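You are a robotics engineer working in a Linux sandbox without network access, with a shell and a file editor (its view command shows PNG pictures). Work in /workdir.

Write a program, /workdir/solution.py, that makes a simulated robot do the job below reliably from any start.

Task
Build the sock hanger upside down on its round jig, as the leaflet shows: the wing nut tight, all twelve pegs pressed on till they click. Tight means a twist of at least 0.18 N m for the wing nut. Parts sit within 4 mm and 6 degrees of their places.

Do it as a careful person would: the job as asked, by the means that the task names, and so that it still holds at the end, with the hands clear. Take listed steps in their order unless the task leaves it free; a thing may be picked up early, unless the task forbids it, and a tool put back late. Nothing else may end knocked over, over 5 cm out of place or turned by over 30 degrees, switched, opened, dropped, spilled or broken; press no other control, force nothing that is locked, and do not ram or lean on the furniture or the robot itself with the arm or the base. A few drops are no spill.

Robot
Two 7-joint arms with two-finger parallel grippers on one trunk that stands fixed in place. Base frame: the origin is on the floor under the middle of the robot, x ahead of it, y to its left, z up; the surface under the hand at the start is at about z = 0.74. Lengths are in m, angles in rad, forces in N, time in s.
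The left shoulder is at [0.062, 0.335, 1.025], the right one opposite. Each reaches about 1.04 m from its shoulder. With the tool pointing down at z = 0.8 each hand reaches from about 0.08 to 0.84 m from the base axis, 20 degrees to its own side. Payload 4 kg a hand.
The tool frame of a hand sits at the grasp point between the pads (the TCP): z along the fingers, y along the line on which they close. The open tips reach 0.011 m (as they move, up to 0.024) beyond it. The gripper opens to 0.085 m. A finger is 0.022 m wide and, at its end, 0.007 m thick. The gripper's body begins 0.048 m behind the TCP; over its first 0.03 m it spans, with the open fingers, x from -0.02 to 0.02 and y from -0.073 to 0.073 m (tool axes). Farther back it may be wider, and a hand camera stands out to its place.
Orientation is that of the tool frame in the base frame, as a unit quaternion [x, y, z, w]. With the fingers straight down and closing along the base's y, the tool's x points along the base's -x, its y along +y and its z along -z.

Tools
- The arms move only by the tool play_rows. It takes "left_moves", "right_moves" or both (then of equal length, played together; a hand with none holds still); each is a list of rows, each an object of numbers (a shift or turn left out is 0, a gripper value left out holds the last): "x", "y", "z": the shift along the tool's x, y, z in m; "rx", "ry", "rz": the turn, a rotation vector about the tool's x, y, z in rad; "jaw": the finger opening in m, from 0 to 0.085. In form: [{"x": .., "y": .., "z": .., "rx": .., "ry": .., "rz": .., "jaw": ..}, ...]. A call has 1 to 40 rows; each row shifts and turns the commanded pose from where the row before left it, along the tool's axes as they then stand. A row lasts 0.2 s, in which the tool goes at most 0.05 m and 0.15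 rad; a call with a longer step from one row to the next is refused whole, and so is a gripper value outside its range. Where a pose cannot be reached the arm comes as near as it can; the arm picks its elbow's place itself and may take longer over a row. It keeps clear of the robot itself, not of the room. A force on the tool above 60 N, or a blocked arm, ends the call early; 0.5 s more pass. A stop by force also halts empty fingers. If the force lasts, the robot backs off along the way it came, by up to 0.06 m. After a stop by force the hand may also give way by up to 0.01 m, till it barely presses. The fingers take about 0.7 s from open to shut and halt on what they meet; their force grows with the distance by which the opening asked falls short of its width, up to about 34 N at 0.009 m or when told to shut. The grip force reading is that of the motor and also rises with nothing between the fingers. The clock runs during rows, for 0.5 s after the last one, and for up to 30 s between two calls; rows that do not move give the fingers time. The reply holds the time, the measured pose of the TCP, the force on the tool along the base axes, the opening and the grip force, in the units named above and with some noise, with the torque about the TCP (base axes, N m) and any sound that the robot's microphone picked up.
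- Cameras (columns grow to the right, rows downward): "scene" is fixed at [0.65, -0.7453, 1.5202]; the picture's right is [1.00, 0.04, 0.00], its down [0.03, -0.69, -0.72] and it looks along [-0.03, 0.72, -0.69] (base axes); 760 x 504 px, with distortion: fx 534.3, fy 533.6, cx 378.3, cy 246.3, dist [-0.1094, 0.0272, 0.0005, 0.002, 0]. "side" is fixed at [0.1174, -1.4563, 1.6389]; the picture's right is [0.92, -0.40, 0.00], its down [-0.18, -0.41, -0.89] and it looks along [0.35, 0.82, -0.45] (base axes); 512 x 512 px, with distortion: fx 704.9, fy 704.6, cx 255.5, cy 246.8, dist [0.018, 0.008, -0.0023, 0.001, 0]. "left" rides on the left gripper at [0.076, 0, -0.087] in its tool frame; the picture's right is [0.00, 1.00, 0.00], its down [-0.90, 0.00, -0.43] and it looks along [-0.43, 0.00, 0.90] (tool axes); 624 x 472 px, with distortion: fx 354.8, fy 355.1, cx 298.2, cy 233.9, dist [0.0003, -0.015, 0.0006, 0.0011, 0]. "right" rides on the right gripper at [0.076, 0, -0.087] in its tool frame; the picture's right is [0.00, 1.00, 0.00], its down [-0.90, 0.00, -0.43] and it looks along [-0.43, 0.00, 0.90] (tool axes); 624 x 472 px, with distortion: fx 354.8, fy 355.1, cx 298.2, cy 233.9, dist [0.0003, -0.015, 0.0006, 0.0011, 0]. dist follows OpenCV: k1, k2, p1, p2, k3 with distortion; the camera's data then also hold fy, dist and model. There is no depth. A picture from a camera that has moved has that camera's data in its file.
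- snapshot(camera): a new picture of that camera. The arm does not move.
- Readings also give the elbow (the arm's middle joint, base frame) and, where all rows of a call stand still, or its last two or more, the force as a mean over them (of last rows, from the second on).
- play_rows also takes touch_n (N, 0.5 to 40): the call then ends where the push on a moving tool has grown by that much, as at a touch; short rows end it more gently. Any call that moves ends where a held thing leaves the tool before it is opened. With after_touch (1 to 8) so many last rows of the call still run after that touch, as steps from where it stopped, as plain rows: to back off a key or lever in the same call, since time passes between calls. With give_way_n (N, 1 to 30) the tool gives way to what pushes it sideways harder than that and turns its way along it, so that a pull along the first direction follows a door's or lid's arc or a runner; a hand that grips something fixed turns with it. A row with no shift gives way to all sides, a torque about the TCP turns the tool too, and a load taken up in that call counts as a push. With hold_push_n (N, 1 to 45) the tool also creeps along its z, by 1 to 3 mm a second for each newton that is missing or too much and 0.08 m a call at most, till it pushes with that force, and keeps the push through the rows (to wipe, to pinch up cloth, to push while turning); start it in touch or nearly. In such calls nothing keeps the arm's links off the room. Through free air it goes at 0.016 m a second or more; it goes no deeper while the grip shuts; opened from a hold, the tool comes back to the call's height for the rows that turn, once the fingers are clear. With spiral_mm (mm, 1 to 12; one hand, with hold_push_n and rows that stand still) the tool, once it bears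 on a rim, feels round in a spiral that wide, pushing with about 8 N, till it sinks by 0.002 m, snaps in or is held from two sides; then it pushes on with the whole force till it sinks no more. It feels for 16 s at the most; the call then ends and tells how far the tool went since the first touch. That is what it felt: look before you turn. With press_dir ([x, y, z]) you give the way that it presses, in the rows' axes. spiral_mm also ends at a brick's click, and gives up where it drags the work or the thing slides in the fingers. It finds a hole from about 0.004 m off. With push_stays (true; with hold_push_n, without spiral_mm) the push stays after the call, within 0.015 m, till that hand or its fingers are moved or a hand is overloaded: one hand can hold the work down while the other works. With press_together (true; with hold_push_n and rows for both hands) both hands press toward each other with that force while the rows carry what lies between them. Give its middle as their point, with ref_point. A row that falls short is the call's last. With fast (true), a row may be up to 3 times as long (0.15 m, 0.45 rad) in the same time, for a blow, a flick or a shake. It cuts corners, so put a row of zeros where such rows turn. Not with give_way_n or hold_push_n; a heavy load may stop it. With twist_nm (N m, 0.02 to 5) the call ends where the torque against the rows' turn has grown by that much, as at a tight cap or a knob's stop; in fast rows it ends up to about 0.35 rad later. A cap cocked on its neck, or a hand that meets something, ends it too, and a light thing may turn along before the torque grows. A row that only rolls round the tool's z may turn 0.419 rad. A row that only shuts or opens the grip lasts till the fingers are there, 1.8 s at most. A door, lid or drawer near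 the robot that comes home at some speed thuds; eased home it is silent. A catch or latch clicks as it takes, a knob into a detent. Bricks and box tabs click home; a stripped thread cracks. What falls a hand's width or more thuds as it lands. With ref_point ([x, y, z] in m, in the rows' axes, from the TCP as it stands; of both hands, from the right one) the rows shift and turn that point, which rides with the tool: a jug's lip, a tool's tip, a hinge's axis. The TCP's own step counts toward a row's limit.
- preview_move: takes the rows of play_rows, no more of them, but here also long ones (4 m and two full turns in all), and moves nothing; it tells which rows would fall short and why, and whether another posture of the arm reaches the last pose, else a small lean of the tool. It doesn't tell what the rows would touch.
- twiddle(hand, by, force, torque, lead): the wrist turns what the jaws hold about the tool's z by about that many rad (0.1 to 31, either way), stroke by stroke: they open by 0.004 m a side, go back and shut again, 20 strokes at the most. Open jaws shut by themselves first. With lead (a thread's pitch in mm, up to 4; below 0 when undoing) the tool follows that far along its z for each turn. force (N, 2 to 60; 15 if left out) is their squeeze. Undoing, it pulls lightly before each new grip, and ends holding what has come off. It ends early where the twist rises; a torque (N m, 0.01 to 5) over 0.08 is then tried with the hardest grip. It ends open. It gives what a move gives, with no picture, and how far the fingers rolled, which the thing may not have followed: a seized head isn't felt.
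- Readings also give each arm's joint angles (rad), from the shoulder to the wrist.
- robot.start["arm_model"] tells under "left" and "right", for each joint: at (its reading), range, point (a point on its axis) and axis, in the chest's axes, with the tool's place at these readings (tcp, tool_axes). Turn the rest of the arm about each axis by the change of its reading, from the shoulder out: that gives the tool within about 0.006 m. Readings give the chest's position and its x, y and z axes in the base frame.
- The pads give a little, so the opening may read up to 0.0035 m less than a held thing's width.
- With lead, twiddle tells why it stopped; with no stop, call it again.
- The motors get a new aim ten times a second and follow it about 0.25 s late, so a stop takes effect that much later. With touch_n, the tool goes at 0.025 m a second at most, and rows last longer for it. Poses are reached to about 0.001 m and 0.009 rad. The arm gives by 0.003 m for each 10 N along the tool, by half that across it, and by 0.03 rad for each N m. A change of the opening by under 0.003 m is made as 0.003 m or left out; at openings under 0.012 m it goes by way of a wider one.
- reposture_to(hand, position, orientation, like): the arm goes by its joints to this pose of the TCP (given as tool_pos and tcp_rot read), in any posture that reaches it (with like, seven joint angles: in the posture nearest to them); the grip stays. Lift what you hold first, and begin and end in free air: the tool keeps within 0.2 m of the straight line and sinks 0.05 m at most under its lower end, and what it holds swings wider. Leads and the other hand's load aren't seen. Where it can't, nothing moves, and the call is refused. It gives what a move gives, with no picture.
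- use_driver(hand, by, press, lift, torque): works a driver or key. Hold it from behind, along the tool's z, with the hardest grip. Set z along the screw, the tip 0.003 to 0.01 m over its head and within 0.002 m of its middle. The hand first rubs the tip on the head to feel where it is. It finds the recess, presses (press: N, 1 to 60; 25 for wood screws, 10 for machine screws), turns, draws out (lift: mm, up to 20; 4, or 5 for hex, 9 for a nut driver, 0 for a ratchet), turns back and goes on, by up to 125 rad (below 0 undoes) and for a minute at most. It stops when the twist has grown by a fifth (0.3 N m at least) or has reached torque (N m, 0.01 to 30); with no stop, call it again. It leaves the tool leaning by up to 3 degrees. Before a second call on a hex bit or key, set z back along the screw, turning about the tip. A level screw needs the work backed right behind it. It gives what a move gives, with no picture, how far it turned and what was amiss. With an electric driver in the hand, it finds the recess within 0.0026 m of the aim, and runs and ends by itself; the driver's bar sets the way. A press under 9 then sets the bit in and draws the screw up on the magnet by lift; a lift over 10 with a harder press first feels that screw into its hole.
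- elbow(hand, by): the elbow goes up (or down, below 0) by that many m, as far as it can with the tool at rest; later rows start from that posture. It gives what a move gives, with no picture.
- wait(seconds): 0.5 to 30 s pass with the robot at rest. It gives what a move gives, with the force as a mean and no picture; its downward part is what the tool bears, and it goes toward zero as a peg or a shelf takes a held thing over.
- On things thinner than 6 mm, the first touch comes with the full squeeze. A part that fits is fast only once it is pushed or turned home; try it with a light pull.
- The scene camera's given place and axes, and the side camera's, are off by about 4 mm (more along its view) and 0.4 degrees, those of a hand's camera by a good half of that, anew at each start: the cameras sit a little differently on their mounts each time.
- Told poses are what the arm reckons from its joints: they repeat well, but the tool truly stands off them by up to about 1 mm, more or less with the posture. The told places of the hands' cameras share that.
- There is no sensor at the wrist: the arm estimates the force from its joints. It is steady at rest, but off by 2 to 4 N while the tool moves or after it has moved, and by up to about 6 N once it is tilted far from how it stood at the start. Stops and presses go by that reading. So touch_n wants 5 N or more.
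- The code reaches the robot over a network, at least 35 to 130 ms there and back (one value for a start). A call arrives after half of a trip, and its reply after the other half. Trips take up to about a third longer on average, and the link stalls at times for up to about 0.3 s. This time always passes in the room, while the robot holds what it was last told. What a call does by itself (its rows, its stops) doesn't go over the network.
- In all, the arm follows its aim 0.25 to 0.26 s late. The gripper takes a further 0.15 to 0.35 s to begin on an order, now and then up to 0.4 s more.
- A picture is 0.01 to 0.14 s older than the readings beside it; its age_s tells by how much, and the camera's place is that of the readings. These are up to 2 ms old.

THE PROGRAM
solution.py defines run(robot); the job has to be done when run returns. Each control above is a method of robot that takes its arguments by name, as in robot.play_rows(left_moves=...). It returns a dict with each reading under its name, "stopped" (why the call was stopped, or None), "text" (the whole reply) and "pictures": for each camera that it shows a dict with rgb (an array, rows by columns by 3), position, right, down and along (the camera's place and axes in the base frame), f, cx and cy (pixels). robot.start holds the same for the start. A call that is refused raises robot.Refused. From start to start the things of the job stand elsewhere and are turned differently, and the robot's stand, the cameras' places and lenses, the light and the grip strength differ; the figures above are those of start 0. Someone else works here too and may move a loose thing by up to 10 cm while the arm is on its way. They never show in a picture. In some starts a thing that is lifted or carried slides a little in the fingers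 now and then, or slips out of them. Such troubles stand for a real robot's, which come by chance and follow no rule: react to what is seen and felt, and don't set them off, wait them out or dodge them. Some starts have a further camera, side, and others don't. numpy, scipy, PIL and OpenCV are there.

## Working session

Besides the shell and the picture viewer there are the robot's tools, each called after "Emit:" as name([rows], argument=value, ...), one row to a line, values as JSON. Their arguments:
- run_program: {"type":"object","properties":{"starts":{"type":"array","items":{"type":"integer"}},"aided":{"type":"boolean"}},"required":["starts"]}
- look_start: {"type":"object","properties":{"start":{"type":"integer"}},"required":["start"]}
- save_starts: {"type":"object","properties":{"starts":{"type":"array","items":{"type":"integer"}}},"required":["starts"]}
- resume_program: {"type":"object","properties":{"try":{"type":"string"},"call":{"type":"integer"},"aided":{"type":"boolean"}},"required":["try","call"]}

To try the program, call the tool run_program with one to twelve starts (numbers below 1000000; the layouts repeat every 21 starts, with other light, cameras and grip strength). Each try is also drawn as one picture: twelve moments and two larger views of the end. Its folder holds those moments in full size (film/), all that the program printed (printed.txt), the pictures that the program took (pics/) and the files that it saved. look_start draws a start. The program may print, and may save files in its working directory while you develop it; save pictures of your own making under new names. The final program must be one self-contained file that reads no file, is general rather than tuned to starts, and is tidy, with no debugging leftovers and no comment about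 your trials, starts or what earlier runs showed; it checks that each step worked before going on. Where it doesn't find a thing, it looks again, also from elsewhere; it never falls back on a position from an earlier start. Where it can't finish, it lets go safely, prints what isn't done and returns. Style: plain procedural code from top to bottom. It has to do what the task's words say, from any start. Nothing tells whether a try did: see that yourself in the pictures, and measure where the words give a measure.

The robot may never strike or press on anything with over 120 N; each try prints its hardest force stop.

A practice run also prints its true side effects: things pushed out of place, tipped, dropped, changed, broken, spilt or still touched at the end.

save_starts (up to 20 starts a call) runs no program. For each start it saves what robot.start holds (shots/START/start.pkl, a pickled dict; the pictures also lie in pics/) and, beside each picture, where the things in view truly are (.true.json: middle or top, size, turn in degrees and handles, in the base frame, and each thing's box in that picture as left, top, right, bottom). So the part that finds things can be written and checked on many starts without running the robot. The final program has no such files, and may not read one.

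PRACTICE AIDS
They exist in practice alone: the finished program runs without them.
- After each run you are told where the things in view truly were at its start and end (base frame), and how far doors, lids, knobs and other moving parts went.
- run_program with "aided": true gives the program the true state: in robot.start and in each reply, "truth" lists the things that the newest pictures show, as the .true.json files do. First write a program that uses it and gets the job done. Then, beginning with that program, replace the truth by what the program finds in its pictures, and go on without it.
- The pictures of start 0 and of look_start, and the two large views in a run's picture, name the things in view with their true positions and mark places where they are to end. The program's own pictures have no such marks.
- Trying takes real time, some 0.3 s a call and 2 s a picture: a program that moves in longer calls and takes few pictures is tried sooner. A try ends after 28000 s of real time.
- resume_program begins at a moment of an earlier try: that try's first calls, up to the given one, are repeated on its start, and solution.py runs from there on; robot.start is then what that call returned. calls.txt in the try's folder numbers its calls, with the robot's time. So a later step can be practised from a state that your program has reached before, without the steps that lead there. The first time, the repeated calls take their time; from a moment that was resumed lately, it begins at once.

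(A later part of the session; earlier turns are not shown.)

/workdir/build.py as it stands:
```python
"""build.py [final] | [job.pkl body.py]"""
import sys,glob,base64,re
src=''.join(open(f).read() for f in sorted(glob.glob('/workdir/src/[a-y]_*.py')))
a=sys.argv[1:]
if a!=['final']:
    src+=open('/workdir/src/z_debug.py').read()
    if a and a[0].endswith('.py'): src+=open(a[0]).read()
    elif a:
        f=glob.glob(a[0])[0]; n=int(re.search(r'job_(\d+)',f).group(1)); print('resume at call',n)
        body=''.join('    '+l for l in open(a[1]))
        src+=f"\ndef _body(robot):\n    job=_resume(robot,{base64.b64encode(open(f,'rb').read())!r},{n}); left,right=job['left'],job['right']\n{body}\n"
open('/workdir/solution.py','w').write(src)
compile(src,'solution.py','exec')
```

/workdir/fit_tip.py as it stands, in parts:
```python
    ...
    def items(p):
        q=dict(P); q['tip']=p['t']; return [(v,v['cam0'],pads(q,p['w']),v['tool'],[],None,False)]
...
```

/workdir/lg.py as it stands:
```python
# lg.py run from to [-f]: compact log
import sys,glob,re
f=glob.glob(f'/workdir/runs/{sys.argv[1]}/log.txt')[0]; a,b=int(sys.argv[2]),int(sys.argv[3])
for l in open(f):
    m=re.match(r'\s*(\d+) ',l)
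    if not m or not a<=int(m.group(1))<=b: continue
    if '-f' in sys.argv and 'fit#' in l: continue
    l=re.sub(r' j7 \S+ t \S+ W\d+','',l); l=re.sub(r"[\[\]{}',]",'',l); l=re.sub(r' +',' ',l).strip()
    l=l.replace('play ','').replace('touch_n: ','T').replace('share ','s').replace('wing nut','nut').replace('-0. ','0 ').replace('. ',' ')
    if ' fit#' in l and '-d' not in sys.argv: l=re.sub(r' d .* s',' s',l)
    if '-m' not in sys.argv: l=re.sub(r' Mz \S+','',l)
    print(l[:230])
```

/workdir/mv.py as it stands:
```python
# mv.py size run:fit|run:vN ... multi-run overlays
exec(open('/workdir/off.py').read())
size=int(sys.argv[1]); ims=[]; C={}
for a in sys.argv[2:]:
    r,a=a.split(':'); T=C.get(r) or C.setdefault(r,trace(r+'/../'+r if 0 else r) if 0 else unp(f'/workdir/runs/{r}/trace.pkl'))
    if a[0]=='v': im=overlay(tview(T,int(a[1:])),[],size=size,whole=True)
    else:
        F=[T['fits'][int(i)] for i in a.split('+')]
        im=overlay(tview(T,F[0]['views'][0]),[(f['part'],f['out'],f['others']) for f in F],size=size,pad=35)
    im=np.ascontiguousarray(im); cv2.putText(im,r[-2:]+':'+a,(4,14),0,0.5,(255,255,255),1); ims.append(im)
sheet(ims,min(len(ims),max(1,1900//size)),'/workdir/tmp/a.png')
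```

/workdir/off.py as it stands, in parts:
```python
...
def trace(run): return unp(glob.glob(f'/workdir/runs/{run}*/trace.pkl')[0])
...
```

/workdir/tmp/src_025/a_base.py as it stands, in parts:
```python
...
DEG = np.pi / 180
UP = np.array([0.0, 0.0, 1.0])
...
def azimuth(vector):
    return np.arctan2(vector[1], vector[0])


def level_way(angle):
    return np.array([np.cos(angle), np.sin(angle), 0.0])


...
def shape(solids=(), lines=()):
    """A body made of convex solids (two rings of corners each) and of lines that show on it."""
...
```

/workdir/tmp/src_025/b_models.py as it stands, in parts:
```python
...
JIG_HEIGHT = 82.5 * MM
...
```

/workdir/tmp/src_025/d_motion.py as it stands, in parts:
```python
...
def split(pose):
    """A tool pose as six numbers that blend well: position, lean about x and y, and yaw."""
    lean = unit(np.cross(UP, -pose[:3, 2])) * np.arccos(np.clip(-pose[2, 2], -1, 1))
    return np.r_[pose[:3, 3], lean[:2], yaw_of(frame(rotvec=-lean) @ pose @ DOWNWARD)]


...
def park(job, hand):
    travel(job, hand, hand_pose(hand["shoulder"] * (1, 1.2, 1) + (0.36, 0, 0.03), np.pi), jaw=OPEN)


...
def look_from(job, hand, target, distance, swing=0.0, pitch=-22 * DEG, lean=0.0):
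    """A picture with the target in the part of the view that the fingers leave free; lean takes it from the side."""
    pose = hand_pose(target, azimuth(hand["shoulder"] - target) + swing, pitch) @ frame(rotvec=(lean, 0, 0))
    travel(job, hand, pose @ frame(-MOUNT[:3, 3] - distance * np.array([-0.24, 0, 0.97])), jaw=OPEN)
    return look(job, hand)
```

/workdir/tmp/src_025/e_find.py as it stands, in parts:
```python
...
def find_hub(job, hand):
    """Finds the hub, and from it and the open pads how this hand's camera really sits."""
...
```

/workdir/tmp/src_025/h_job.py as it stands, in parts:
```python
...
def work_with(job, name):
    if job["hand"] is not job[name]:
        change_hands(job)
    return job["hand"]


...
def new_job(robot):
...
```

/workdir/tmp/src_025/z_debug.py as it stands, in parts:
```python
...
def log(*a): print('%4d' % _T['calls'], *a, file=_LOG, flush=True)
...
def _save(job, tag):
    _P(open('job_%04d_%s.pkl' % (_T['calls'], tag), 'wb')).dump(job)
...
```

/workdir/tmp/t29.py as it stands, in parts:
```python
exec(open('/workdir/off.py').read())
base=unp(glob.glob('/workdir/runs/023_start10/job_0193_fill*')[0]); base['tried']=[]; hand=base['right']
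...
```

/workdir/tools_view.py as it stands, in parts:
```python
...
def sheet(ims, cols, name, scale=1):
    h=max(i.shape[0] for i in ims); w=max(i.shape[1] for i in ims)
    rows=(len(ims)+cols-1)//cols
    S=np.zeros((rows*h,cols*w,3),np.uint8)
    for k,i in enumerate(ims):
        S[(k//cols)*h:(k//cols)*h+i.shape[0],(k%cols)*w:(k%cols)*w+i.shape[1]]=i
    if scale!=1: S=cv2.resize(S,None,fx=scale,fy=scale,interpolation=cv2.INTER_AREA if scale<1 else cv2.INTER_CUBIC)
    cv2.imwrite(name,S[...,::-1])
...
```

View /workdir/tmp/a.png

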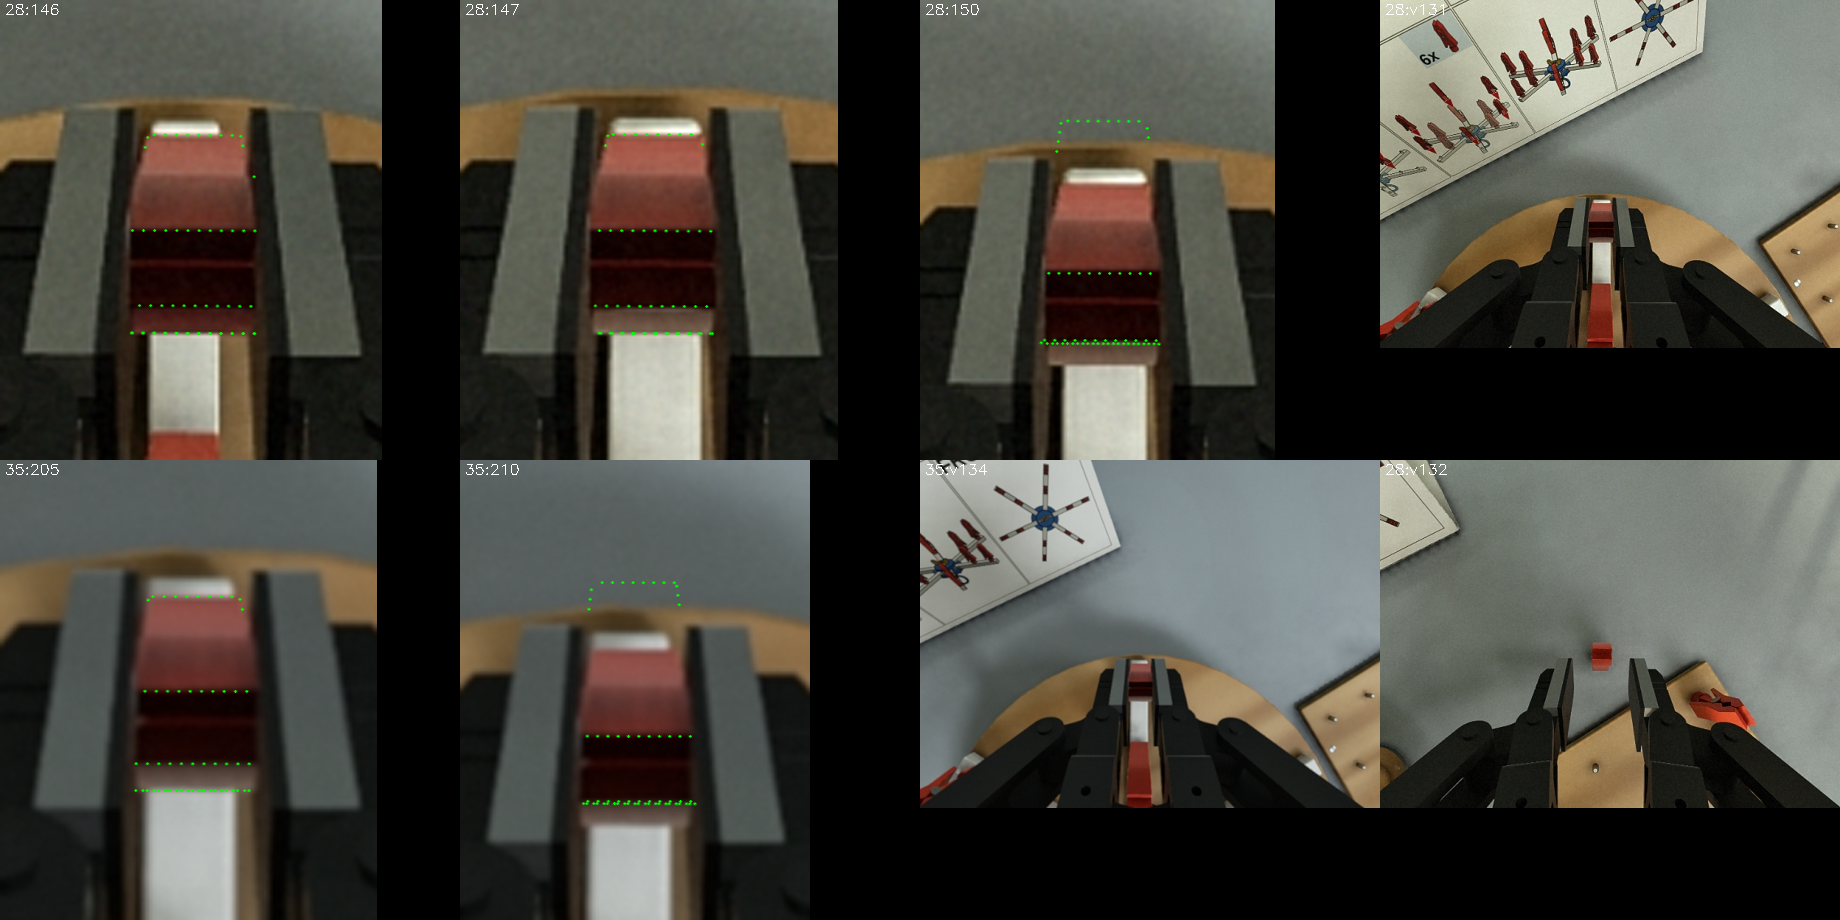

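```bash
cd /workdir && cat > tmp/t32.py <<'EOF'
import glob,re,sys,numpy as np
from collections import defaultdict
S=defaultdict(list)
for f in sorted(glob.glob('/workdir/runs/02[2345]*/log.txt')):
    G=defaultdict(list)
    for l in open(f):
        m=re.match(r'\s*(\d+)\s+fit#(\d+) v(\d+) (.*) held \[(.*?)\] d \[(.*?)\] share (\S+)',l)
        if m: G[int(m.group(3))].append((int(m.group(1)),int(m.group(2)),m.group(4),np.array(m.group(5).split(),float),np.array(m.group(6).split(),float),float(m.group(7))))
    for v,g in G.items():
        S[g[0][2]].append(g[0][5])
        best=max(g[1:],key=lambda x:x[5]) if len(g)>1 else None
        took=best is not None and best[5]>max(.7,g[0][5]+.2)
        big=np.abs(g[0][4][:3]).max()>1.6 or np.abs(g[0][4][3:]).max()>1.5
        if took or big or g[0][5]<0.45:
            d=(best[3]-g[0][3]) if best else np.zeros(6)
            print(f.split('/')[-2],g[0][0],g[0][2],'#%d'%g[0][1],'s%.2f'%g[0][5],'d',g[0][4][[0,2,4]],'TOOK' if took else '', ('#%d s%.2f'%(best[1],best[5])) if best else '',np.round(d,1) if best else '')
for k,v in S.items(): print(k,len(v),np.percentile(v,[0,1,5,25,50]).round(2))
EOF
python tmp/t32.py | cut -c1-170
```

```text
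022_start19 514 peg #175 s0.33 d [ 0.1 -0.1 -0. ]  #176 s0.46 [ 0.1  0.2  2.5 -0.1 -0.1 -0.1]
022_start19 516 peg #182 s0.29 d [ 0.  -0.1 -0. ] TOOK #188 s0.81 [1.6 0.7 2.  0.  1.7 0. ]
022_start19 532 peg #197 s0.40 d [0.8 0.  0.2] TOOK #198 s0.73 [ 0.3  0.3  2.7  0.   0.2 -0.1]
022_start19 552 peg #208 s0.32 d [ 0.2 -0.  -0.3]  #214 s0.50 [-0.3 -1.3  8.8  0.1 -4.6  0.2]
023_start10 45 arm #6 s0.20 d [-0.1  0.1  0.7]  #8 s0.60 [1.  0.6 0.7 0.1 1.2 0.1]
023_start2 476 peg #135 s0.25 d [0.1 0.  0.2]  #138 s0.39 [ 0.2 -0.1 -0.2  0.   0.1  0.1]
023_start2 535 peg #160 s0.55 d [-0.  -0.   0.1] TOOK #161 s0.76 [0.2 0.  1.  0.  0.  0.1]
023_start3 81 arm #18 s0.86 d [-1.7 -0.1  0.2]   
023_start3 299 peg #99 s0.32 d [-0.9 -0.2  0.1]  #103 s0.56 [-0.1  0.2  0.   0.   0.  -0.1]
023_start3 301 peg #106 s0.44 d [0.2 0.2 0.4]  #110 s0.55 [-0.4 -0.3 -6.2  0.   0.7  0. ]
023_start3 427 peg #153 s0.33 d [0.5 0.1 0.6]  #157 s0.56 [-3.9 -1.7 -3.5  0.1 -8.6  0. ]
023_start3 439 peg #174 s0.18 d [ 0.6  0.1 -0.5]  #180 s0.50 [ 0.9  0.6  4.4 -0.1  6.3 -0.2]
023_start3 452 peg #182 s0.34 d [-1.  -0.1  0.3]  #183 s0.27 [ 0.1 -0.1 -0.9 -0.1  0.1  0. ]
023_start3 477 peg #206 s0.41 d [-0.1  0.  -0. ]  #208 s0.50 [ 0.  -0.2 -1.2 -0.1  0.   0. ]
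023_start5 331 peg #104 s0.32 d [0.1 0.1 0.4]  #110 s0.36 [-0.4 -0.3 -5.2  0.   0.8  0.2]
023_start5 335 peg #118 s0.37 d [-0.2  0.1 -0.2]  #121 s0.60 [-0.1  0.2 -1.1  0.   0.  -0. ]
023_start5 427 peg #141 s0.43 d [-0.3 -0.1 -0.1]  #142 s0.51 [ 0.   0.   0.1  0.  -0.1  0. ]
023_start5 455 peg #154 s0.52 d [-0.1 -0.1  0.2] TOOK #155 s0.85 [ 0.   0.2  2.7  0.   0.1 -0.2]
023_start5 484 peg #169 s0.46 d [ 0.1 -0.1 -0. ] TOOK #171 s0.76 [ 0.1 -0.1  1.4  0.1  0.   0. ]
023_start6 374 peg #99 s0.82 d [-1.8 -0.3  0.3]   
024_start1 47 arm #7 s0.55 d [-0.1  0.   0.3] TOOK #8 s0.89 [-0.4 -0.2  2.6  0.   5.1 -0.1]
024_start1 65 arm #19 s0.53 d [-0.1 -0.   0.1] TOOK #22 s0.84 [-0.7  0.6  1.   0.1  1.3  0. ]
024_start11 80 arm #9 s0.59 d [ 1.  -0.   0.4] TOOK #11 s0.88 [ 1.2  0.7  3.9  0.   3.6 -0.1]
024_start11 445 arm #49 s0.15 d [ 0.   0.2 -0.2]  #51 s0.31 [ 0.7  0.3 -5.3  0.1 -0.3 -0.1]
024_start11 458 arm #57 s0.29 d [ 0.4  0.1 -0.3]  #60 s0.33 [  4.3   2.7  -5.1  -0.2 -11.7  -0.2]
024_start11 460 arm #64 s0.29 d [ 0.1  0.2 -0. ]  #67 s0.48 [ 11.3   4.6 -18.2   3.4 -31.   -2.1]
024_start11 462 arm #71 s0.31 d [-0.   0.2 -0.1]  #77 s0.38 [ 6.6  3.8 -2.9 -0.1  2.4  0.1]
024_start11 464 arm #78 s0.30 d [-0.7 -0.   0.3]  #80 s0.43 [-0.6 -0.2  0.5 -0.2  4.6  0.1]
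024_start11 466 arm #85 s0.31 d [-0.3  0.   0.2]  #87 s0.38 [-0.4 -0.2 -0.4 -0.2  4.   0. ]
024_start11 468 arm #92 s0.32 d [0.  0.  0.2]  #94 s0.36 [-0.8 -0.3  0.  -0.2  4.   0. ]
024_start11 470 arm #99 s0.32 d [-0.1  0.   0.3]  #101 s0.47 [-0.8 -0.4  0.1 -0.1  4.5  0.1]
024_start11 472 arm #106 s0.32 d [-0.1  0.   0.1]  #108 s0.35 [-0.5 -0.2  0.2 -0.1  2.3  0. ]
024_start11 474 arm #113 s0.36 d [0.2 0.  0.1]  #114 s0.47 [-1.6 -0.8  1.8 -0.2  2.6  0. ]
024_start11 476 arm #120 s0.38 d [0.2 0.  0.2]  #121 s0.44 [-1.3 -0.6  1.4 -0.2  2.3  0. ]
024_start11 478 arm #127 s0.37 d [-0.3 -0.   0.2]  #128 s0.44 [-1.5 -0.7  1.6 -0.3  2.6  0.1]
024_start11 491 arm #135 s0.29 d [ 0.4  0.1 -0.2]  #136 s0.30 [ 1.7  0.9 -2.5  0.3 -2.2 -0.2]
024_start11 493 arm #142 s0.33 d [-0.2 -0.  -0.3]  #146 s0.38 [ 21.9  13.6 -28.2  -3.3 -59.4   1.8]
024_start11 495 arm #149 s0.35 d [-0.   0.  -0.1]  #152 s0.45 [  9.9   4.  -16.2   3.1 -28.3  -1.9]
024_start11 497 arm #156 s0.30 d [-1.  -0.   0.3]  #158 s0.44 [-0.5 -0.1 -0.1 -0.3  4.4  0.2]
024_start11 499 arm #163 s0.31 d [-0.1  0.1  0.2]  #164 s0.42 [-0.2 -0.1 -1.2 -0.1  3.9  0. ]
024_start11 501 arm #170 s0.30 d [-0.1  0.   0.2]  #172 s0.39 [-0.9 -0.4 -0.1 -0.2  4.1  0. ]
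024_start11 503 arm #177 s0.32 d [-0.2  0.   0.3]  #178 s0.43 [-1.4 -0.7  1.6 -0.2  3.   0. ]
024_start11 505 arm #184 s0.35 d [0.1 0.1 0.1]  #186 s0.43 [-0.7 -0.2 -0.3 -0.2  4.3  0. ]
024_start11 507 arm #191 s0.31 d [0.  0.  0.2]  #192 s0.45 [-1.7 -0.8  1.9 -0.2  2.9  0. ]
024_start11 509 arm #198 s0.39 d [-0.   0.   0.2]  #199 s0.46 [-1.7 -0.8  1.9 -0.2  2.9  0.1]
024_start11 522 arm #206 s0.36 d [ 0.6  0.2 -0.2]  #207 s0.35 [ 2.5  1.3 -3.7  0.2 -2.5 -0.1]
024_start11 524 arm #213 s0.30 d [-0.6  0.1 -0.1]  #215 s0.35 [ 2.6  1.4 -4.4  0.   1.6  0. ]
024_start11 526 arm #220 s0.30 d [-0.7  0.1 -0.1]  #223 s0.39 [-1.2 -0.8 -3.6  0.  -1.1  0. ]
024_start11 528 arm #227 s0.25 d [0.3 0.2 0.7]  #229 s0.39 [0.7 0.4 0.4 0.  0.9 0. ]
024_start11 530 arm #234 s0.29 d [-1.1 -0.   0.2]  #235 s0.33 [ 0.2  0.1 -0.6  0.   1.1  0. ]
024_start11 532 arm #241 s0.30 d [0.1 0.  0.2]  #245 s0.39 [ 13.2   5.9 -16.2   3.7 -35.2  -2.2]
024_start11 534 arm #248 s0.34 d [-0.3 -0.   0.3]  #250 s0.48 [-0.9 -0.4  0.4 -0.1  4.1  0. ]
024_start11 536 arm #255 s0.44 d [0.5 0.1 0. ]  #256 s0.36 [0.2 0.2 0.  0.  1.8 0. ]
024_start11 538 arm #262 s0.35 d [-0.4 -0.   0.3]  #264 s0.44 [-0.9 -0.5  0.4 -0.1  3.5  0.1]
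024_start11 540 arm #269 s0.31 d [0.  0.  0.2]  #270 s0.36 [-1.1 -0.5  1.1 -0.1  1.9  0. ]
024_start11 542 arm #276 s0.37 d [0.6 0.  0.2]  #277 s0.39 [-1.  -0.6  1.2 -0.1  1.8  0.1]
024_start11 544 arm #283 s0.38 d [-0.9 -0.1  0.4]  #284 s0.47 [-1.9 -1.1  2.6 -0.1  2.8  0.1]
024_start11 557 arm #291 s0.27 d [ 0.3  0.2 -0.3]  #294 s0.28 [ 2.3  1.2 -4.   0.1 -2.8 -0.1]
024_start11 559 arm #298 s0.29 d [-0.2  0.  -0.3]  #304 s0.37 [ 6.4  3.5 -2.9  0.   2.2  0. ]
024_start11 561 arm #305 s0.29 d [-0.1  0.  -0.2]  #307 s0.38 [ 1.2  0.6 -2.6  0.   1.1  0.1]
024_start11 563 arm #312 s0.30 d [-0.1  0.1 -0.1]  #314 s0.33 [ 1.2  0.7 -2.7 -0.1  1.1  0. ]
024_start11 565 arm #319 s0.32 d [-0.8 -0.   0.3]  #320 s0.45 [-0.6 -0.3  0.3 -0.1  4.2  0.1]
024_start11 567 arm #326 s0.28 d [-0.2  0.   0.2]  #328 s0.40 [-0.4 -0.2 -0.5 -0.1  3.9  0. ]
024_start11 569 arm #333 s0.30 d [0.1 0.  0.2]  #334 s0.42 [-1.  -0.5  0.3 -0.2  4.   0. ]
024_start11 571 arm #340 s0.32 d [0.2 0.  0.2]  #342 s0.45 [-0.6 -0.3  0.  -0.1  3.7  0. ]
024_start11 573 arm #347 s0.31 d [-0.3  0.   0.3]  #348 s0.42 [-1.3 -0.7  1.8  0.   2.6  0.1]
024_start11 575 arm #354 s0.30 d [-0.1  0.   0.1]  #356 s0.36 [-0.6 -0.3 -0.2 -0.2  3.7  0.1]
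024_start11 577 arm #361 s0.32 d [0.4 0.  0.2]  #362 s0.45 [-0.7 -0.3  0.1 -0.2  3.9  0.1]
024_start11 579 arm #368 s0.33 d [0.2 0.  0.2]  #369 s0.40 [-1.2 -0.6  1.5 -0.1  1.9  0. ]
024_start11 581 arm #375 s0.38 d [-0.4 -0.   0.3]  #376 s0.47 [-1.7 -0.9  2.3  0.   2.5  0. ]
024_start11 594 arm #383 s0.37 d [-0.2  0.1 -0.2]  #385 s0.36 [ 2.7  1.4 -4.2  0.  -0.4  0. ]
024_start11 596 arm #390 s0.30 d [-0.7  0.  -0.1]  #393 s0.38 [  5.8   3.7 -12.   -1.  -17.2   0.3]
024_start11 598 arm #397 s0.31 d [-0.6 -0.1  0.4]  #398 s0.45 [-0.6 -0.2  1.5 -0.1  2.3  0. ]
024_start11 602 arm #411 s0.34 d [0.1 0.  0.2]  #413 s0.42 [-0.4 -0.2  0.6 -0.1  3.9  0. ]
024_start11 604 arm #418 s0.35 d [-0.6 -0.   0.3]  #420 s0.46 [-0.9 -0.5  0.4 -0.1  3.8  0. ]
024_start11 606 arm #425 s0.37 d [0.1 0.  0.1]  #427 s0.42 [-0.8 -0.3  0.3 -0.1  3.5  0. ]
024_start11 608 arm #432 s0.37 d [0.2 0.  0.2]  #433 s0.44 [-1.1 -0.6  1.2  0.   2.   0. ]
024_start11 610 arm #439 s0.40 d [-0.4 -0.   0.3]  #440 s0.49 [-1.8 -0.9  2.2 -0.1  2.7  0. ]
024_start11 623 arm #447 s0.31 d [-0.1  0.1 -0.2]  #448 s0.28 [ 2.2  1.2 -3.4  0.1 -1.9  0. ]
024_start11 625 arm #454 s0.30 d [-0.5 -0.1 -0.4]  #455 s0.35 [ 1.7  0.9 -3.4  0.   0.5  0. ]
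024_start11 627 arm #461 s0.36 d [-0.1  0.  -0.3]  #464 s0.49 [-1.5 -0.9 -3.2  0.  -0.1  0. ]
024_start11 629 arm #468 s0.33 d [-0.6 -0.   0.4]  #469 s0.53 [-1.2 -0.5  1.6 -0.1  2.5  0. ]
024_start11 631 arm #475 s0.34 d [-0.1  0.   0.2]  #476 s0.43 [-0.3 -0.2  0.5 -0.1  2.2  0. ]
024_start11 633 arm #482 s0.33 d [-0.2  0.   0.3]  #484 s0.43 [-0.4 -0.2 -0.2 -0.1  3.9  0.1]
024_start11 635 arm #489 s0.28 d [0.4 0.  0.2]  #491 s0.41 [-0.2 -0.1 -0.2 -0.1  3.5  0. ]
024_start11 637 arm #496 s0.39 d [-0.5 -0.   0.3]  #497 s0.47 [-1.3 -0.7  1.7  0.   2.5  0. ]
024_start11 639 arm #503 s0.41 d [0.4 0.  0.1]  #505 s0.45 [-0.3 -0.2  0.2 -0.1  3.6  0. ]
024_start11 641 arm #510 s0.43 d [-0.2 -0.   0.3]  #512 s0.50 [-0.7 -0.3  0.3 -0.1  3.9  0.1]
024_start11 643 arm #517 s0.39 d [-0.3 -0.   0.3]  #518 s0.48 [-1.9 -1.   2.5 -0.1  2.9  0. ]
024_start12 144 arm #66 s0.72 d [-2.3 -0.2  0.4]   
024_start7 128 arm #61 s0.51 d [ 0.1 -0.1  0.1] TOOK #66 s0.90 [ 0.  -2.8  4.4  0.   4.9 -0.1]
024_start8 81 arm #30 s0.20 d [ 0.4 -0.1  0. ]  #36 s0.54 [ 1.5 -0.7  1.6 -0.3  5.1  0.1]
024_start8 95 arm #38 s0.60 d [-1.7 -0.1  0.2]  #40 s0.60 [ 1.2 -0.8 -1.3  0.3 -3.9 -0.1]
024_start8 114 arm #50 s0.43 d [ 0.6 -0.3 -0.6]  #52 s0.50 [-0.8 -0.4  1.6  0.   0.3  0. ]
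024_start8 116 arm #57 s0.48 d [ 0.1 -0.2  0. ] TOOK #62 s0.83 [3.1 1.9 1.7 0.  0.2 0. ]
024_start9 120 arm #72 s0.45 d [-0.9 -0.1  0.4] TOOK #78 s0.98 [-0.1 -3.1  3.5  0.   4.4 -0.1]
025_start10 337 peg #119 s0.64 d [0.  0.  0.2] TOOK #120 s0.91 [ 0.   0.1 -4.7  0.   0.8  0. ]
025_start28 43 arm #2 s0.83 d [-2.5 -0.1  0.1]   
025_start28 61 arm #8 s0.71 d [-1.7 -0.2  0.2]   
025_start28 161 arm #44 s0.77 d [-1.7 -0.2  0.3]   
025_start28 537 peg #147 s0.59 d [ 0.1 -0.1  0.1] TOOK #150 s0.82 [ 9.2 -5.7  1.5  0.   9.1  0. ]
025_start28 560 peg #157 s0.61 d [ 0.  -0.1  0.1] TOOK #162 s0.82 [10.6 -6.5  6.3  0.1 10.1  0. ]
025_start30 45 arm #6 s0.57 d [-0.6  0.  -0. ] TOOK #7 s0.87 [ 1.1  0.2  5.7 -0.2  4.8  0. ]
025_start32 29 arm #1 s0.53 d [0.3 0.1 0.3] TOOK #4 s0.83 [0.  1.2 0.4 0.  2.8 0. ]
025_start34 381 peg #132 s0.70 d [0.1 0.  0.1] TOOK #133 s1.00 [ 0.   0.1 -4.1  0.1  0.8  0. ]
025_start35 91 arm #31 s0.60 d [-2.  -0.2  0.3]  #34 s0.68 [1.  0.6 2.6 0.1 4.5 0. ]
025_start35 124 arm #58 s0.61 d [-0.   0.3  1.2] TOOK #63 s0.97 [ 0.  -3.6  2.9  0.1  2.4  0. ]
025_start35 458 peg #147 s0.70 d [-0.1 -0.1  0.1] TOOK #148 s1.00 [ 0.2 -0.1 -4.5  0.   0.8  0.2]
025_start35 608 peg #205 s0.58 d [-0.  -0.1  0. ] TOOK #210 s0.83 [10.  -5.9  2.8  0.1  9.8  0.1]
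arm 668 [0.15 0.29 0.32 0.67 0.84]
cover 93 [0.49 0.5  0.54 0.66 0.77]
wing nut 73 [0.5  0.51 0.58 0.81 0.91]
peg 623 [0.18 0.33 0.53 0.79 0.94]
```

```bash
cd /workdir && python mv.py 380 025_start10:119 025_start10:120 025_start34:132 025_start34:133 025_start35:147 025_start35:148 025_start30:6 025_start30:7 025_start35:58 025_start35:63; python lg.py 025_start10 335 346 | grep -v " hub v" | cut -c1-120; python lg.py 025_start34 379 392 | grep -v " hub v" | cut -c1-120
```

```text
335 fit#118 v86 peg held 760.1 42.9 910.1 -150.2 0.4 -0.5 s0.73
336 r 8 755.2 39.5 916.5 -149.5 -24.5 0.5 F 0.0 -1.4 -1.6 w 12.1
337 fit#119 v87 peg held 759.5 41.5 847.2 -149.7 -0.1 0.2 s0.64
337 fit#120 v87 peg held 759.5 41.6 842.5 -149.7 0.7 0.2 s0.91
337 fit#121 v87 peg held 759.5 41.4 841.1 -149.7 0.8 0.2 s0.87
337 fit#122 v87 peg held 764 44.1 850 -149.8 3.9 0.2 s0.83
337 fit#123 v87 peg held 759.5 41.5 841.5 -149.7 0.8 0.2 s0.91
337 fit#124 v87 peg held 765.4 45 850 -149.8 5.3 0.2 s0.79
337 fit#125 v87 peg held 759.5 41.5 841.1 -149.7 0.8 0.2 s0.90
338 r 4 756.3 40.5 922 -150.1 -24.2 0.1 F 0.1 -0.3 -0.9 w 12.1
339 fit#126 v88 peg held 760.2 42.5 847 -150.2 0.4 -0.2 s0.93
339 lined True 0.6 12.9 0.5
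340 r 6 756.6 41 911.7 -149.9 -24 0.5 F 0.4 -0.9 2.9 w 12.1
341 r 4 756.7 40.9 910.9 -150.1 -24.2 0.4 F -0.5 -1.3 7.1 w 12.1
342 r 4 756.6 40.8 910.3 -150 -24.3 0.4 F -1.8 -2.2 11.4 w 12.1
343 r 4 756.6 40.7 909.1 -150 -24.4 0.4 F -3.0 -3.4 15.1 w 12.1
344 r 4 757 40.8 908.4 -150 -24.5 0.4 F -4.7 -4.3 19.6 w 12.1
345 r 4 757.9 41.3 907.6 -149.9 -24.8 0.5 F -4.7 -4.8 22.4 w 12.1
346 r 4 758.3 41.6 904.2 -149.8 -25.1 0.5 F -4.3 -3.9 23.1 w 12.1 heard: snap
379 fit#131 v84 peg held 688.2 83.8 909.9 -92.9 -0.2 0.3 s0.96
380 r 8 689.4 75.7 915.7 -93.6 -25 -0.3 F -1.9 -0.5 0.5 w 12.1
381 fit#132 v85 peg held 689.3 82.6 847.1 -93.5 0 -0.1 s0.70
381 fit#133 v85 peg held 689.3 82.7 843 -93.4 0.8 -0.1 s1.00
381 fit#134 v85 peg held 689.3 82.7 842.5 -93.5 0.9 -0.2 s1.00
381 fit#135 v85 peg held 689.4 82.7 842.8 -93.5 0.9 -0.1 s1.00
381 fit#136 v85 peg held 689.3 82.8 842.7 -93.5 1 -0.1 s1.00
381 fit#137 v85 peg held 689.3 85.7 847.8 -93.5 2.6 -0.2 s0.83
381 fit#138 v85 peg held 689.3 82.7 842.3 -93.5 0.9 -0.2 s1.00
382 r 4 689.3 76.6 919.6 -93.5 -24.3 -0.2 F -1.3 -0.5 -0.8 w 12.1
383 fit#139 v86 peg held 689.5 82.4 846.7 -93.5 0 0.1 s0.98
383 lined True 0.2 12.9 0.1
384 r 6 689 76.7 910.3 -93.6 -24.3 -0.2 F -2.2 -1.2 6.6 w 12.1
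385 r 4 689.2 76.8 909.4 -93.6 -24.4 0 F -3.4 -2.0 11.2 w 12.1
386 r 4 689.6 77.1 908.8 -93.5 -24.5 -0.1 F -4.5 -2.8 15.3 w 12.1
387 r 4 690 77.2 907.6 -93.5 -24.6 0 F -5.2 -3.7 18.6 w 12.1
388 r 4 690.2 77.5 906.6 -93.5 -24.7 0.2 F -4.8 -3.8 23.3 w 12.1
389 r 4 690.2 77.3 902.8 -93.4 -24.9 0.3 F -5.3 -3.2 24.6 w 12.1 heard: snap
390 r 5 690.1 77.3 902.9 -93.6 -25 0.4 F -1.5 0.3 2.4 w 12.1
390 pressed 2 -4.1 1.1 -4.2 heard: snap
390 > let_go right
391 r 1 690.1 77.3 902.9 -93.6 -25 0.4 F -1.0 0.7 1.8 w 27.9
392 r 3 689 64.7 930.3 -93.6 -25 0.4 F -2.2 -1.7 -1.6 w 27.9
392 > is_in_place right peg
```

View /workdir/tmp/a.png

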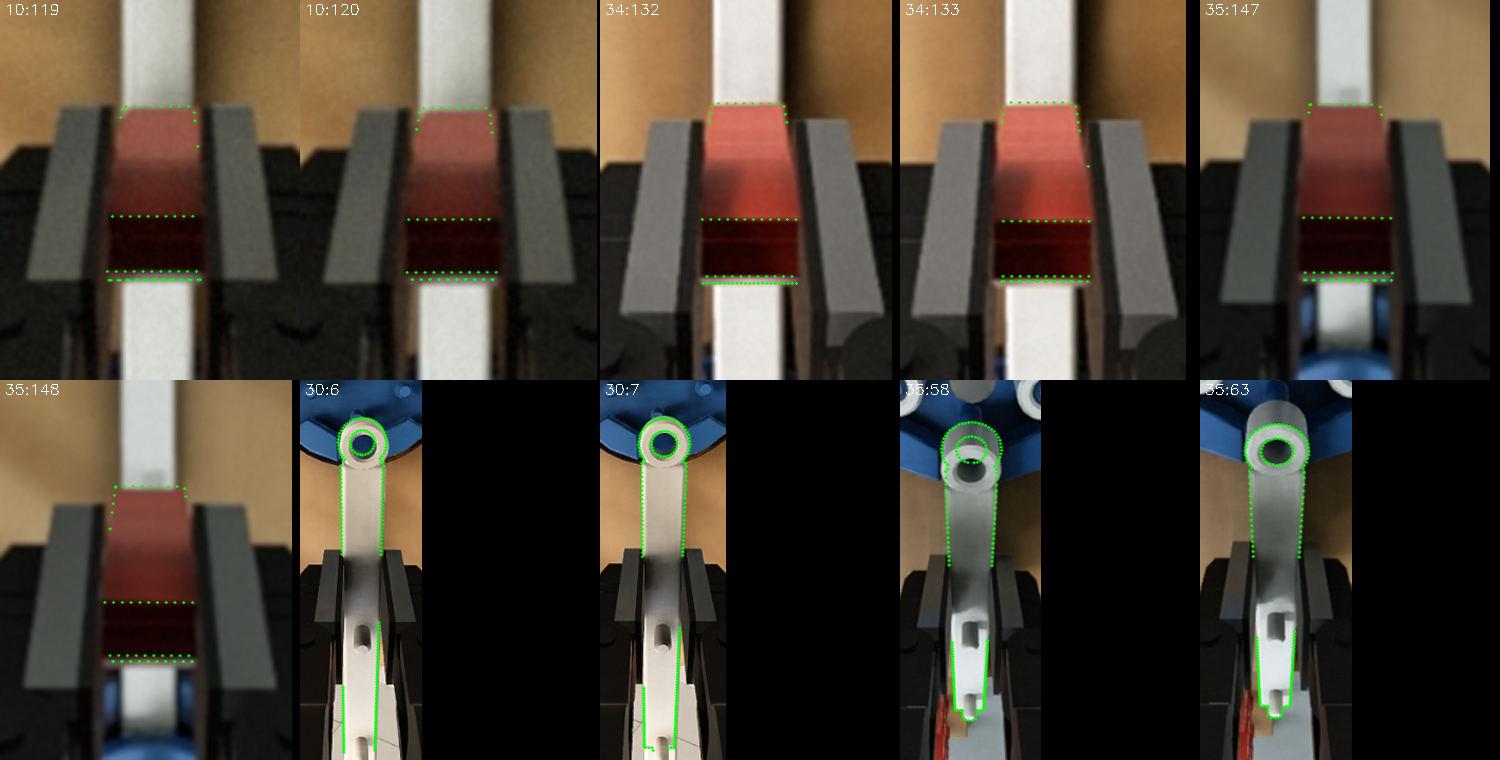

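```bash
cd /workdir && ls runs/025_start1/film | tail -5; python - <<'EOF'
import cv2,glob,numpy as np
a=cv2.imread('start0/pics/000_side.png'); b=cv2.imread('start0/pics/000_scene.png')
f=sorted(glob.glob('runs/025_start1/film/*'))
print(f[-3:],[cv2.imread(x).shape for x in f[-3:]])
c=cv2.imread(f[-1]) 
ims=[cv2.resize(x,(int(x.shape[1]*600/x.shape[0]),600),interpolation=cv2.INTER_CUBIC) for x in (a[170:400,130:430],b[130:400,250:600])]
cv2.imwrite('tmp/a.png',np.hstack(ims))
EOF
python mv.py 470 025_start1:v101 025_start1:v103 025_start1:v105 025_start1:v108 025_start1:v111 025_start1:v114 025_start1:v117 025_start1:v120; cp tmp/a.png tmp/b.png; python - <<'EOF'
import cv2,glob,numpy as np
a=cv2.imread('/workdir/start0/pics/000_side.png'); b=cv2.imread('/workdir/start0/pics/000_scene.png')
ims=[cv2.resize(x,(int(x.shape[1]*600/x.shape[0]),600),interpolation=cv2.INTER_CUBIC) for x in (a[170:400,130:430],b[130:400,250:600])]
cv2.imwrite('/workdir/tmp/a.png',np.hstack(ims))
EOF
```

```text
07_931s.png
08_1136s.png
09_1327s.png
10_1644s.png
11_1873s.png
['runs/025_start1/film/09_1327s.png', 'runs/025_start1/film/10_1644s.png', 'runs/025_start1/film/11_1873s.png'] [(400, 640, 3), (400, 640, 3), (400, 640, 3)]
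```

View /workdir/tmp/a.png

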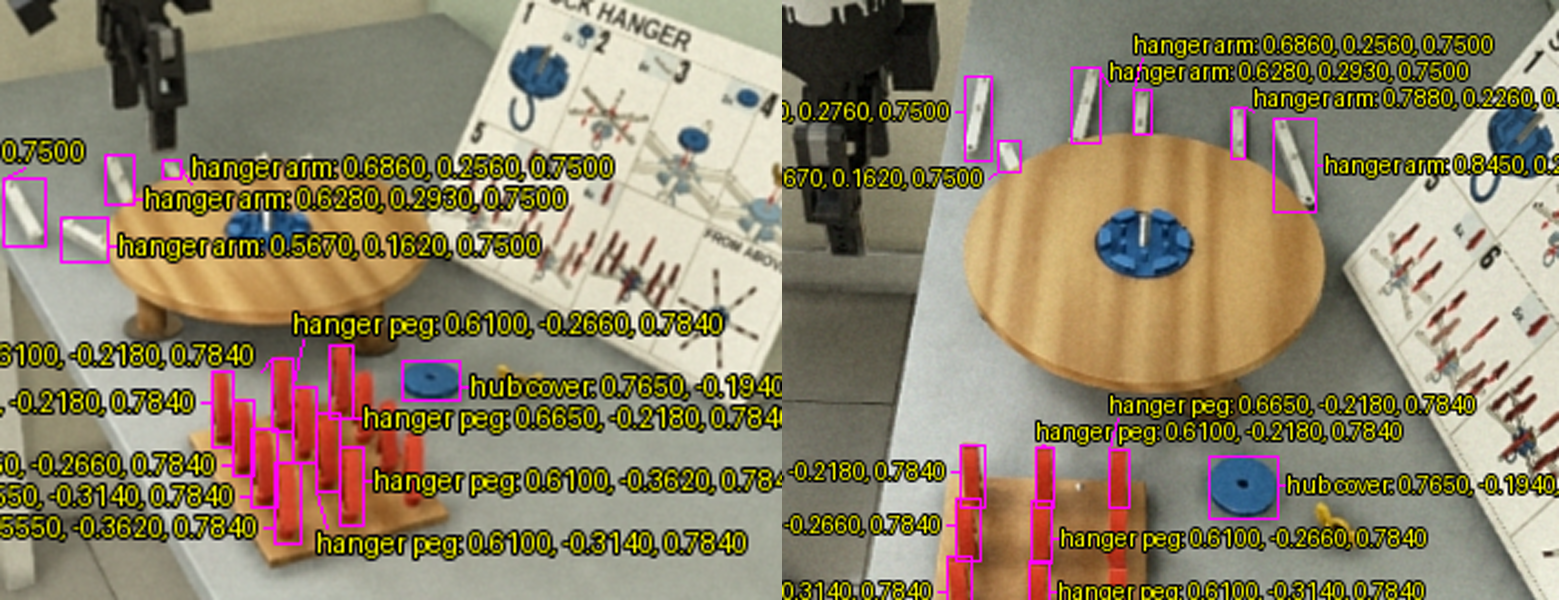

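View /workdir/tmp/b.png

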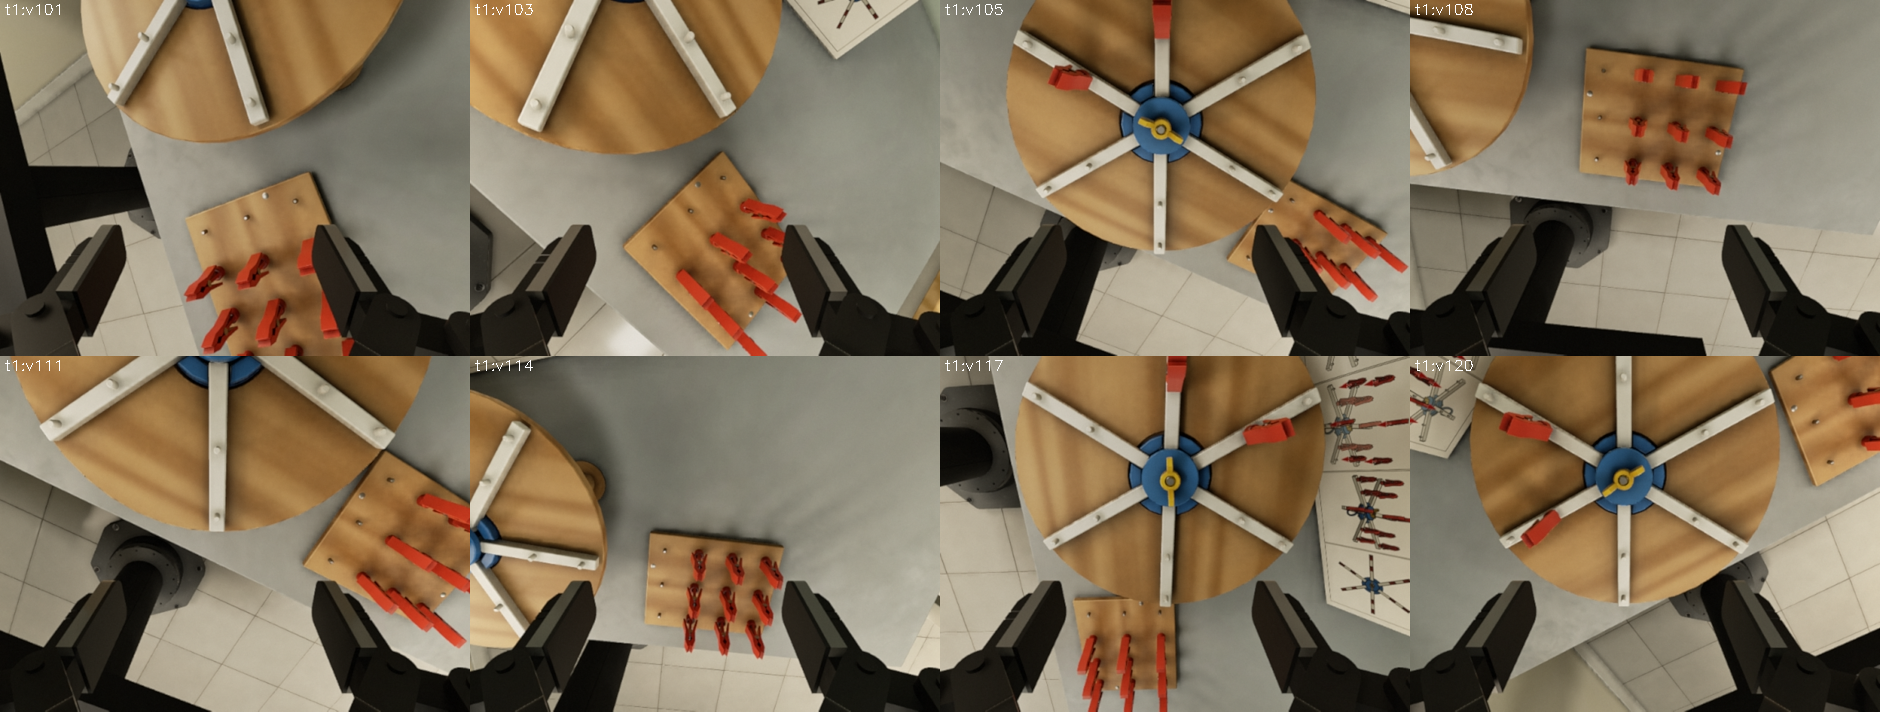

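```bash
cd /workdir && cat > tmp/exp7.py <<'EOF'

def _body(robot):
    job = new_job(robot)
    for name in ("right", "left"):
        hand = work_with(job, name); find_hub(job, hand); job["ceiling"] = 0.91
        side = np.sign(hand["shoulder"][1])
        for way in (200, 150, 100, 65):
            out = level_way(side * way * DEG)
            target = job["hub"][:3, 3] + 0.11 * out - JIG_HEIGHT * UP
            swing = azimuth(-out) - azimuth(hand["shoulder"] - target)
            for pitch, lean in ((25, 25), (42, 0), (25, -25)):
                look_from(job, hand, target, 0.33, swing, pitch * DEG, lean * DEG)
    _save(job, 'end'); park(job, hand)
EOF
python build.py tmp/exp7.py
```

```text
(no output)
```

Emit:
run_program(starts=[1])

```text
start 1: the program ran to its end; ended at 149 s after 65 calls; force stops 0; side effects: none; picture: runs/026_start1/film.png
truly, at the start (base frame, m): hanger arm middle [0.53, 0.277, 0.75], turned 83.0 degrees; hanger arm middle [0.592, 0.237, 0.75], turned 93.0 degrees; hanger arm middle [0.631, 0.308, 0.75], turned 84.0 degrees; hanger arm middle [0.688, 0.231, 0.75], turned 87.0 degrees; hanger arm middle [0.723, 0.25, 0.75], turned 89.0 degrees; hanger arm middle [0.778, 0.25, 0.75], turned 89.0 degrees; hub cover middle [0.759, -0.192, 0.744], turned -67.0 degrees; hanger peg middle [0.555, -0.218, 0.784], turned -90.0 degrees; hanger peg middle [0.555, -0.266, 0.784], turned -90.0 degrees; hanger peg middle [0.555, -0.314, 0.784], turned -90.0 degrees; hanger peg middle [0.555, -0.362, 0.784], turned -90.0 degrees; hanger peg middle [0.61, -0.218, 0.784], turned -90.0 degrees; hanger peg middle [0.61, -0.266, 0.784], turned -90.0 degrees; hanger peg middle [0.61, -0.314, 0.784], turned -90.0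 degrees; hanger peg middle [0.61, -0.362, 0.784], turned -90.0 degrees; hanger peg middle [0.665, -0.218, 0.784], turned -90.0 degrees
truly, at the end (base frame, m): hanger arm middle [0.53, 0.277, 0.75], turned 83.0 degrees; hanger arm middle [0.592, 0.237, 0.75], turned 93.0 degrees; hanger arm middle [0.631, 0.308, 0.75], turned 84.0 degrees; hanger arm middle [0.688, 0.231, 0.75], turned 87.0 degrees; hanger arm middle [0.723, 0.25, 0.75], turned 89.0 degrees; hanger arm middle [0.778, 0.25, 0.75], turned 89.0 degrees; hub cover middle [0.759, -0.192, 0.744], turned -67.0 degrees; hanger peg middle [0.555, -0.218, 0.784], turned -90.0 degrees; hanger peg middle [0.555, -0.266, 0.784], turned -90.0 degrees; hanger peg middle [0.555, -0.314, 0.784], turned -90.0 degrees; hanger peg middle [0.555, -0.362, 0.784], turned -90.0 degrees; hanger peg middle [0.61, -0.218, 0.784], turned -90.0 degrees; hanger peg middle [0.61, -0.266, 0.784], turned -90.0 degrees; hanger peg middle [0.61, -0.314, 0.784], turned -90.0 degrees; hanger peg middle [0.61, -0.362, 0.784], turned -90.0 degrees; hanger peg middle [0.665, -0.218, 0.784], turned -90.0 degrees
```

```bash
cd /workdir && grep " play " runs/026_start1/log.txt | cut -c1-200 | sed -e 's/F \[.*j7/j7/' -e 's/  */ /g' | awk 'NR>4' | head -40; cat > tmp/t33.py <<'EOF'
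exec(open('/workdir/off.py').read())
T=trace('026_start1'); ims=[]
for i in [3,4,5,6,7,8,9,10,11,12,13,14,18,19,22,25]:
    im=np.ascontiguousarray(cv2.resize(T['views'][i][0]['rgb'],None,fx=.75,fy=.75,interpolation=cv2.INTER_AREA)); cv2.putText(im,str(i),(4,14),0,0.5,(255,255,255),1); ims.append(im)
sheet(ims,4,'/workdir/tmp/a.png')
EOF
python tmp/t33.py
```

```text
 8 play r 22 [499.2 115.4 929. -19.6 25.1 -25.1] j7 1.78 t 25.9 W15 
 10 play r 9 [433.5 92.1 909.7 -20.2 41.7 0.3] j7 0.981 t 28.7 W18 
 12 play r 9 [460.6 -23.3 930.6 -19.9 25.2 24.7] j7 1.077 t 31.2 W20 
 14 play r 13 [460.7 -15.6 929.2 30. 25. -25.1] j7 1.836 t 34.4 W22 
 16 play r 40 [ 454.6 -110.8 960.8 104.3 6.3 -38.3] j7 -2.56 t 43.0 W27 
 17 play r 13 [ 453.3 -134.5 909.3 30.1 42.2 -0.1] j7 -2.779 t 46.2 W29 
 19 play r 9 [ 559.1 -185.6 929.2 30.1 24.9 25.3] j7 -2.536 t 48.7 W31 
 21 play r 13 [ 553.3 -182.6 929.4 80. 25. -24.9] j7 -2.29 t 52.0 W34 
 23 play r 9 [ 638.4 -264. 910. 80.1 42.3 0. ] j7 -1.782 t 54.4 W36 
 25 play r 9 [ 664.7 -213.7 929.6 79.7 24.8 25.1] j7 -1.873 t 57.1 W38 
 27 play r 12 [ 682.3 -225.6 929.7 114.9 24.9 -24.9] j7 -1.304 t 60.7 W40 
 29 play r 9 [ 689.4 -229.8 910.1 115.3 42.1 -0. ] j7 -1.244 t 63.7 W43 
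 31 play r 9 [ 638.8 -190.3 946.2 114.2 33. 12.2] j7 -1.344 t 65.4 W44 ['right hand out of reach, approached as far as the arm can: row 4 (row 4: joint
 33 play r 17 [ 421.7 -396.8 1055.5 -180. 0.1 -0.3] j7 -0.045 t 69.5 W47 
 34 play l 18 [672.8 61.9 878.6 102.4 -21.8 0.2] j7 1.112 t 73.7 W49 
 36 play l 23 [ 626.7 -22.6 880.9 -157.8 -21.7 0. ] j7 -1.03 t 79.0 W53 
 38 play l 32 [461.6 23.2 929.8 20.2 25.1 -24.9] j7 1.164 t 86.3 W57 
 40 play l 9 [432.8 -91.8 911. 19.6 42. 0.1] j7 1.031 t 88.8 W60 
 42 play l 9 [ 500.3 -113.9 930.2 20.1 24.7 25. ] j7 1.805 t 91.7 W62 
 44 play l 40 [549.2 141.8 955.5 -82. 24.7 4.6] j7 -1.421 t 100.3 W66 
 45 play l 10 [557.8 187.3 931.2 -29.7 25. -25.1] j7 -1.827 t 102.9 W68 
 47 play l 9 [453.3 134.3 911.1 -29.9 42. 0.1] j7 -0.62 t 106.1 W70 
 49 play l 40 [459.8 40.5 953.5 53.2 25.3 -23.9] j7 1.171 t 115.8 W76 
 50 play l 13 [461.2 15.9 929.4 -30. 24.9 24.9] j7 2.208 t 119.0 W78 
 52 play l 40 [ 691. 187.1 956.9 -131.7 24.7 4.7] j7 -0.937 t 127.6 W83 
 53 play l 10 [664.1 215.1 932.2 -79.8 25.1 -24.8] j7 -1.737 t 130.2 W84 
 55 play l 9 [639.6 264.4 911.2 -80.2 41.5 0. ] j7 -1.164 t 132.8 W87 
 57 play l 9 [553.7 182.5 931.3 -79.8 25.3 24.9] j7 -1.258 t 135.3 W89 
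 59 play l 18 [ 627. 174.3 953.1 -110.5 20.1 -17.9] j7 -1.443 t 139.6 W92 ['left hand out of reach, approached as far as the arm can: row 14 (row 14: joi
 61 play l 9 [ 688.3 229.8 910.7 -115.3 41.9 0.1] j7 -1.213 t 142.0 W94 
 63 play l 9 [ 682.7 225.9 930.6 -114.6 25. 24.7] j7 -1.077 t 144.7 W96 
 65 play l 18 [ 419.1 396.6 1053.7 179.9 -0.1 -0.1] j7 0.035 t 148.9 W99 
```

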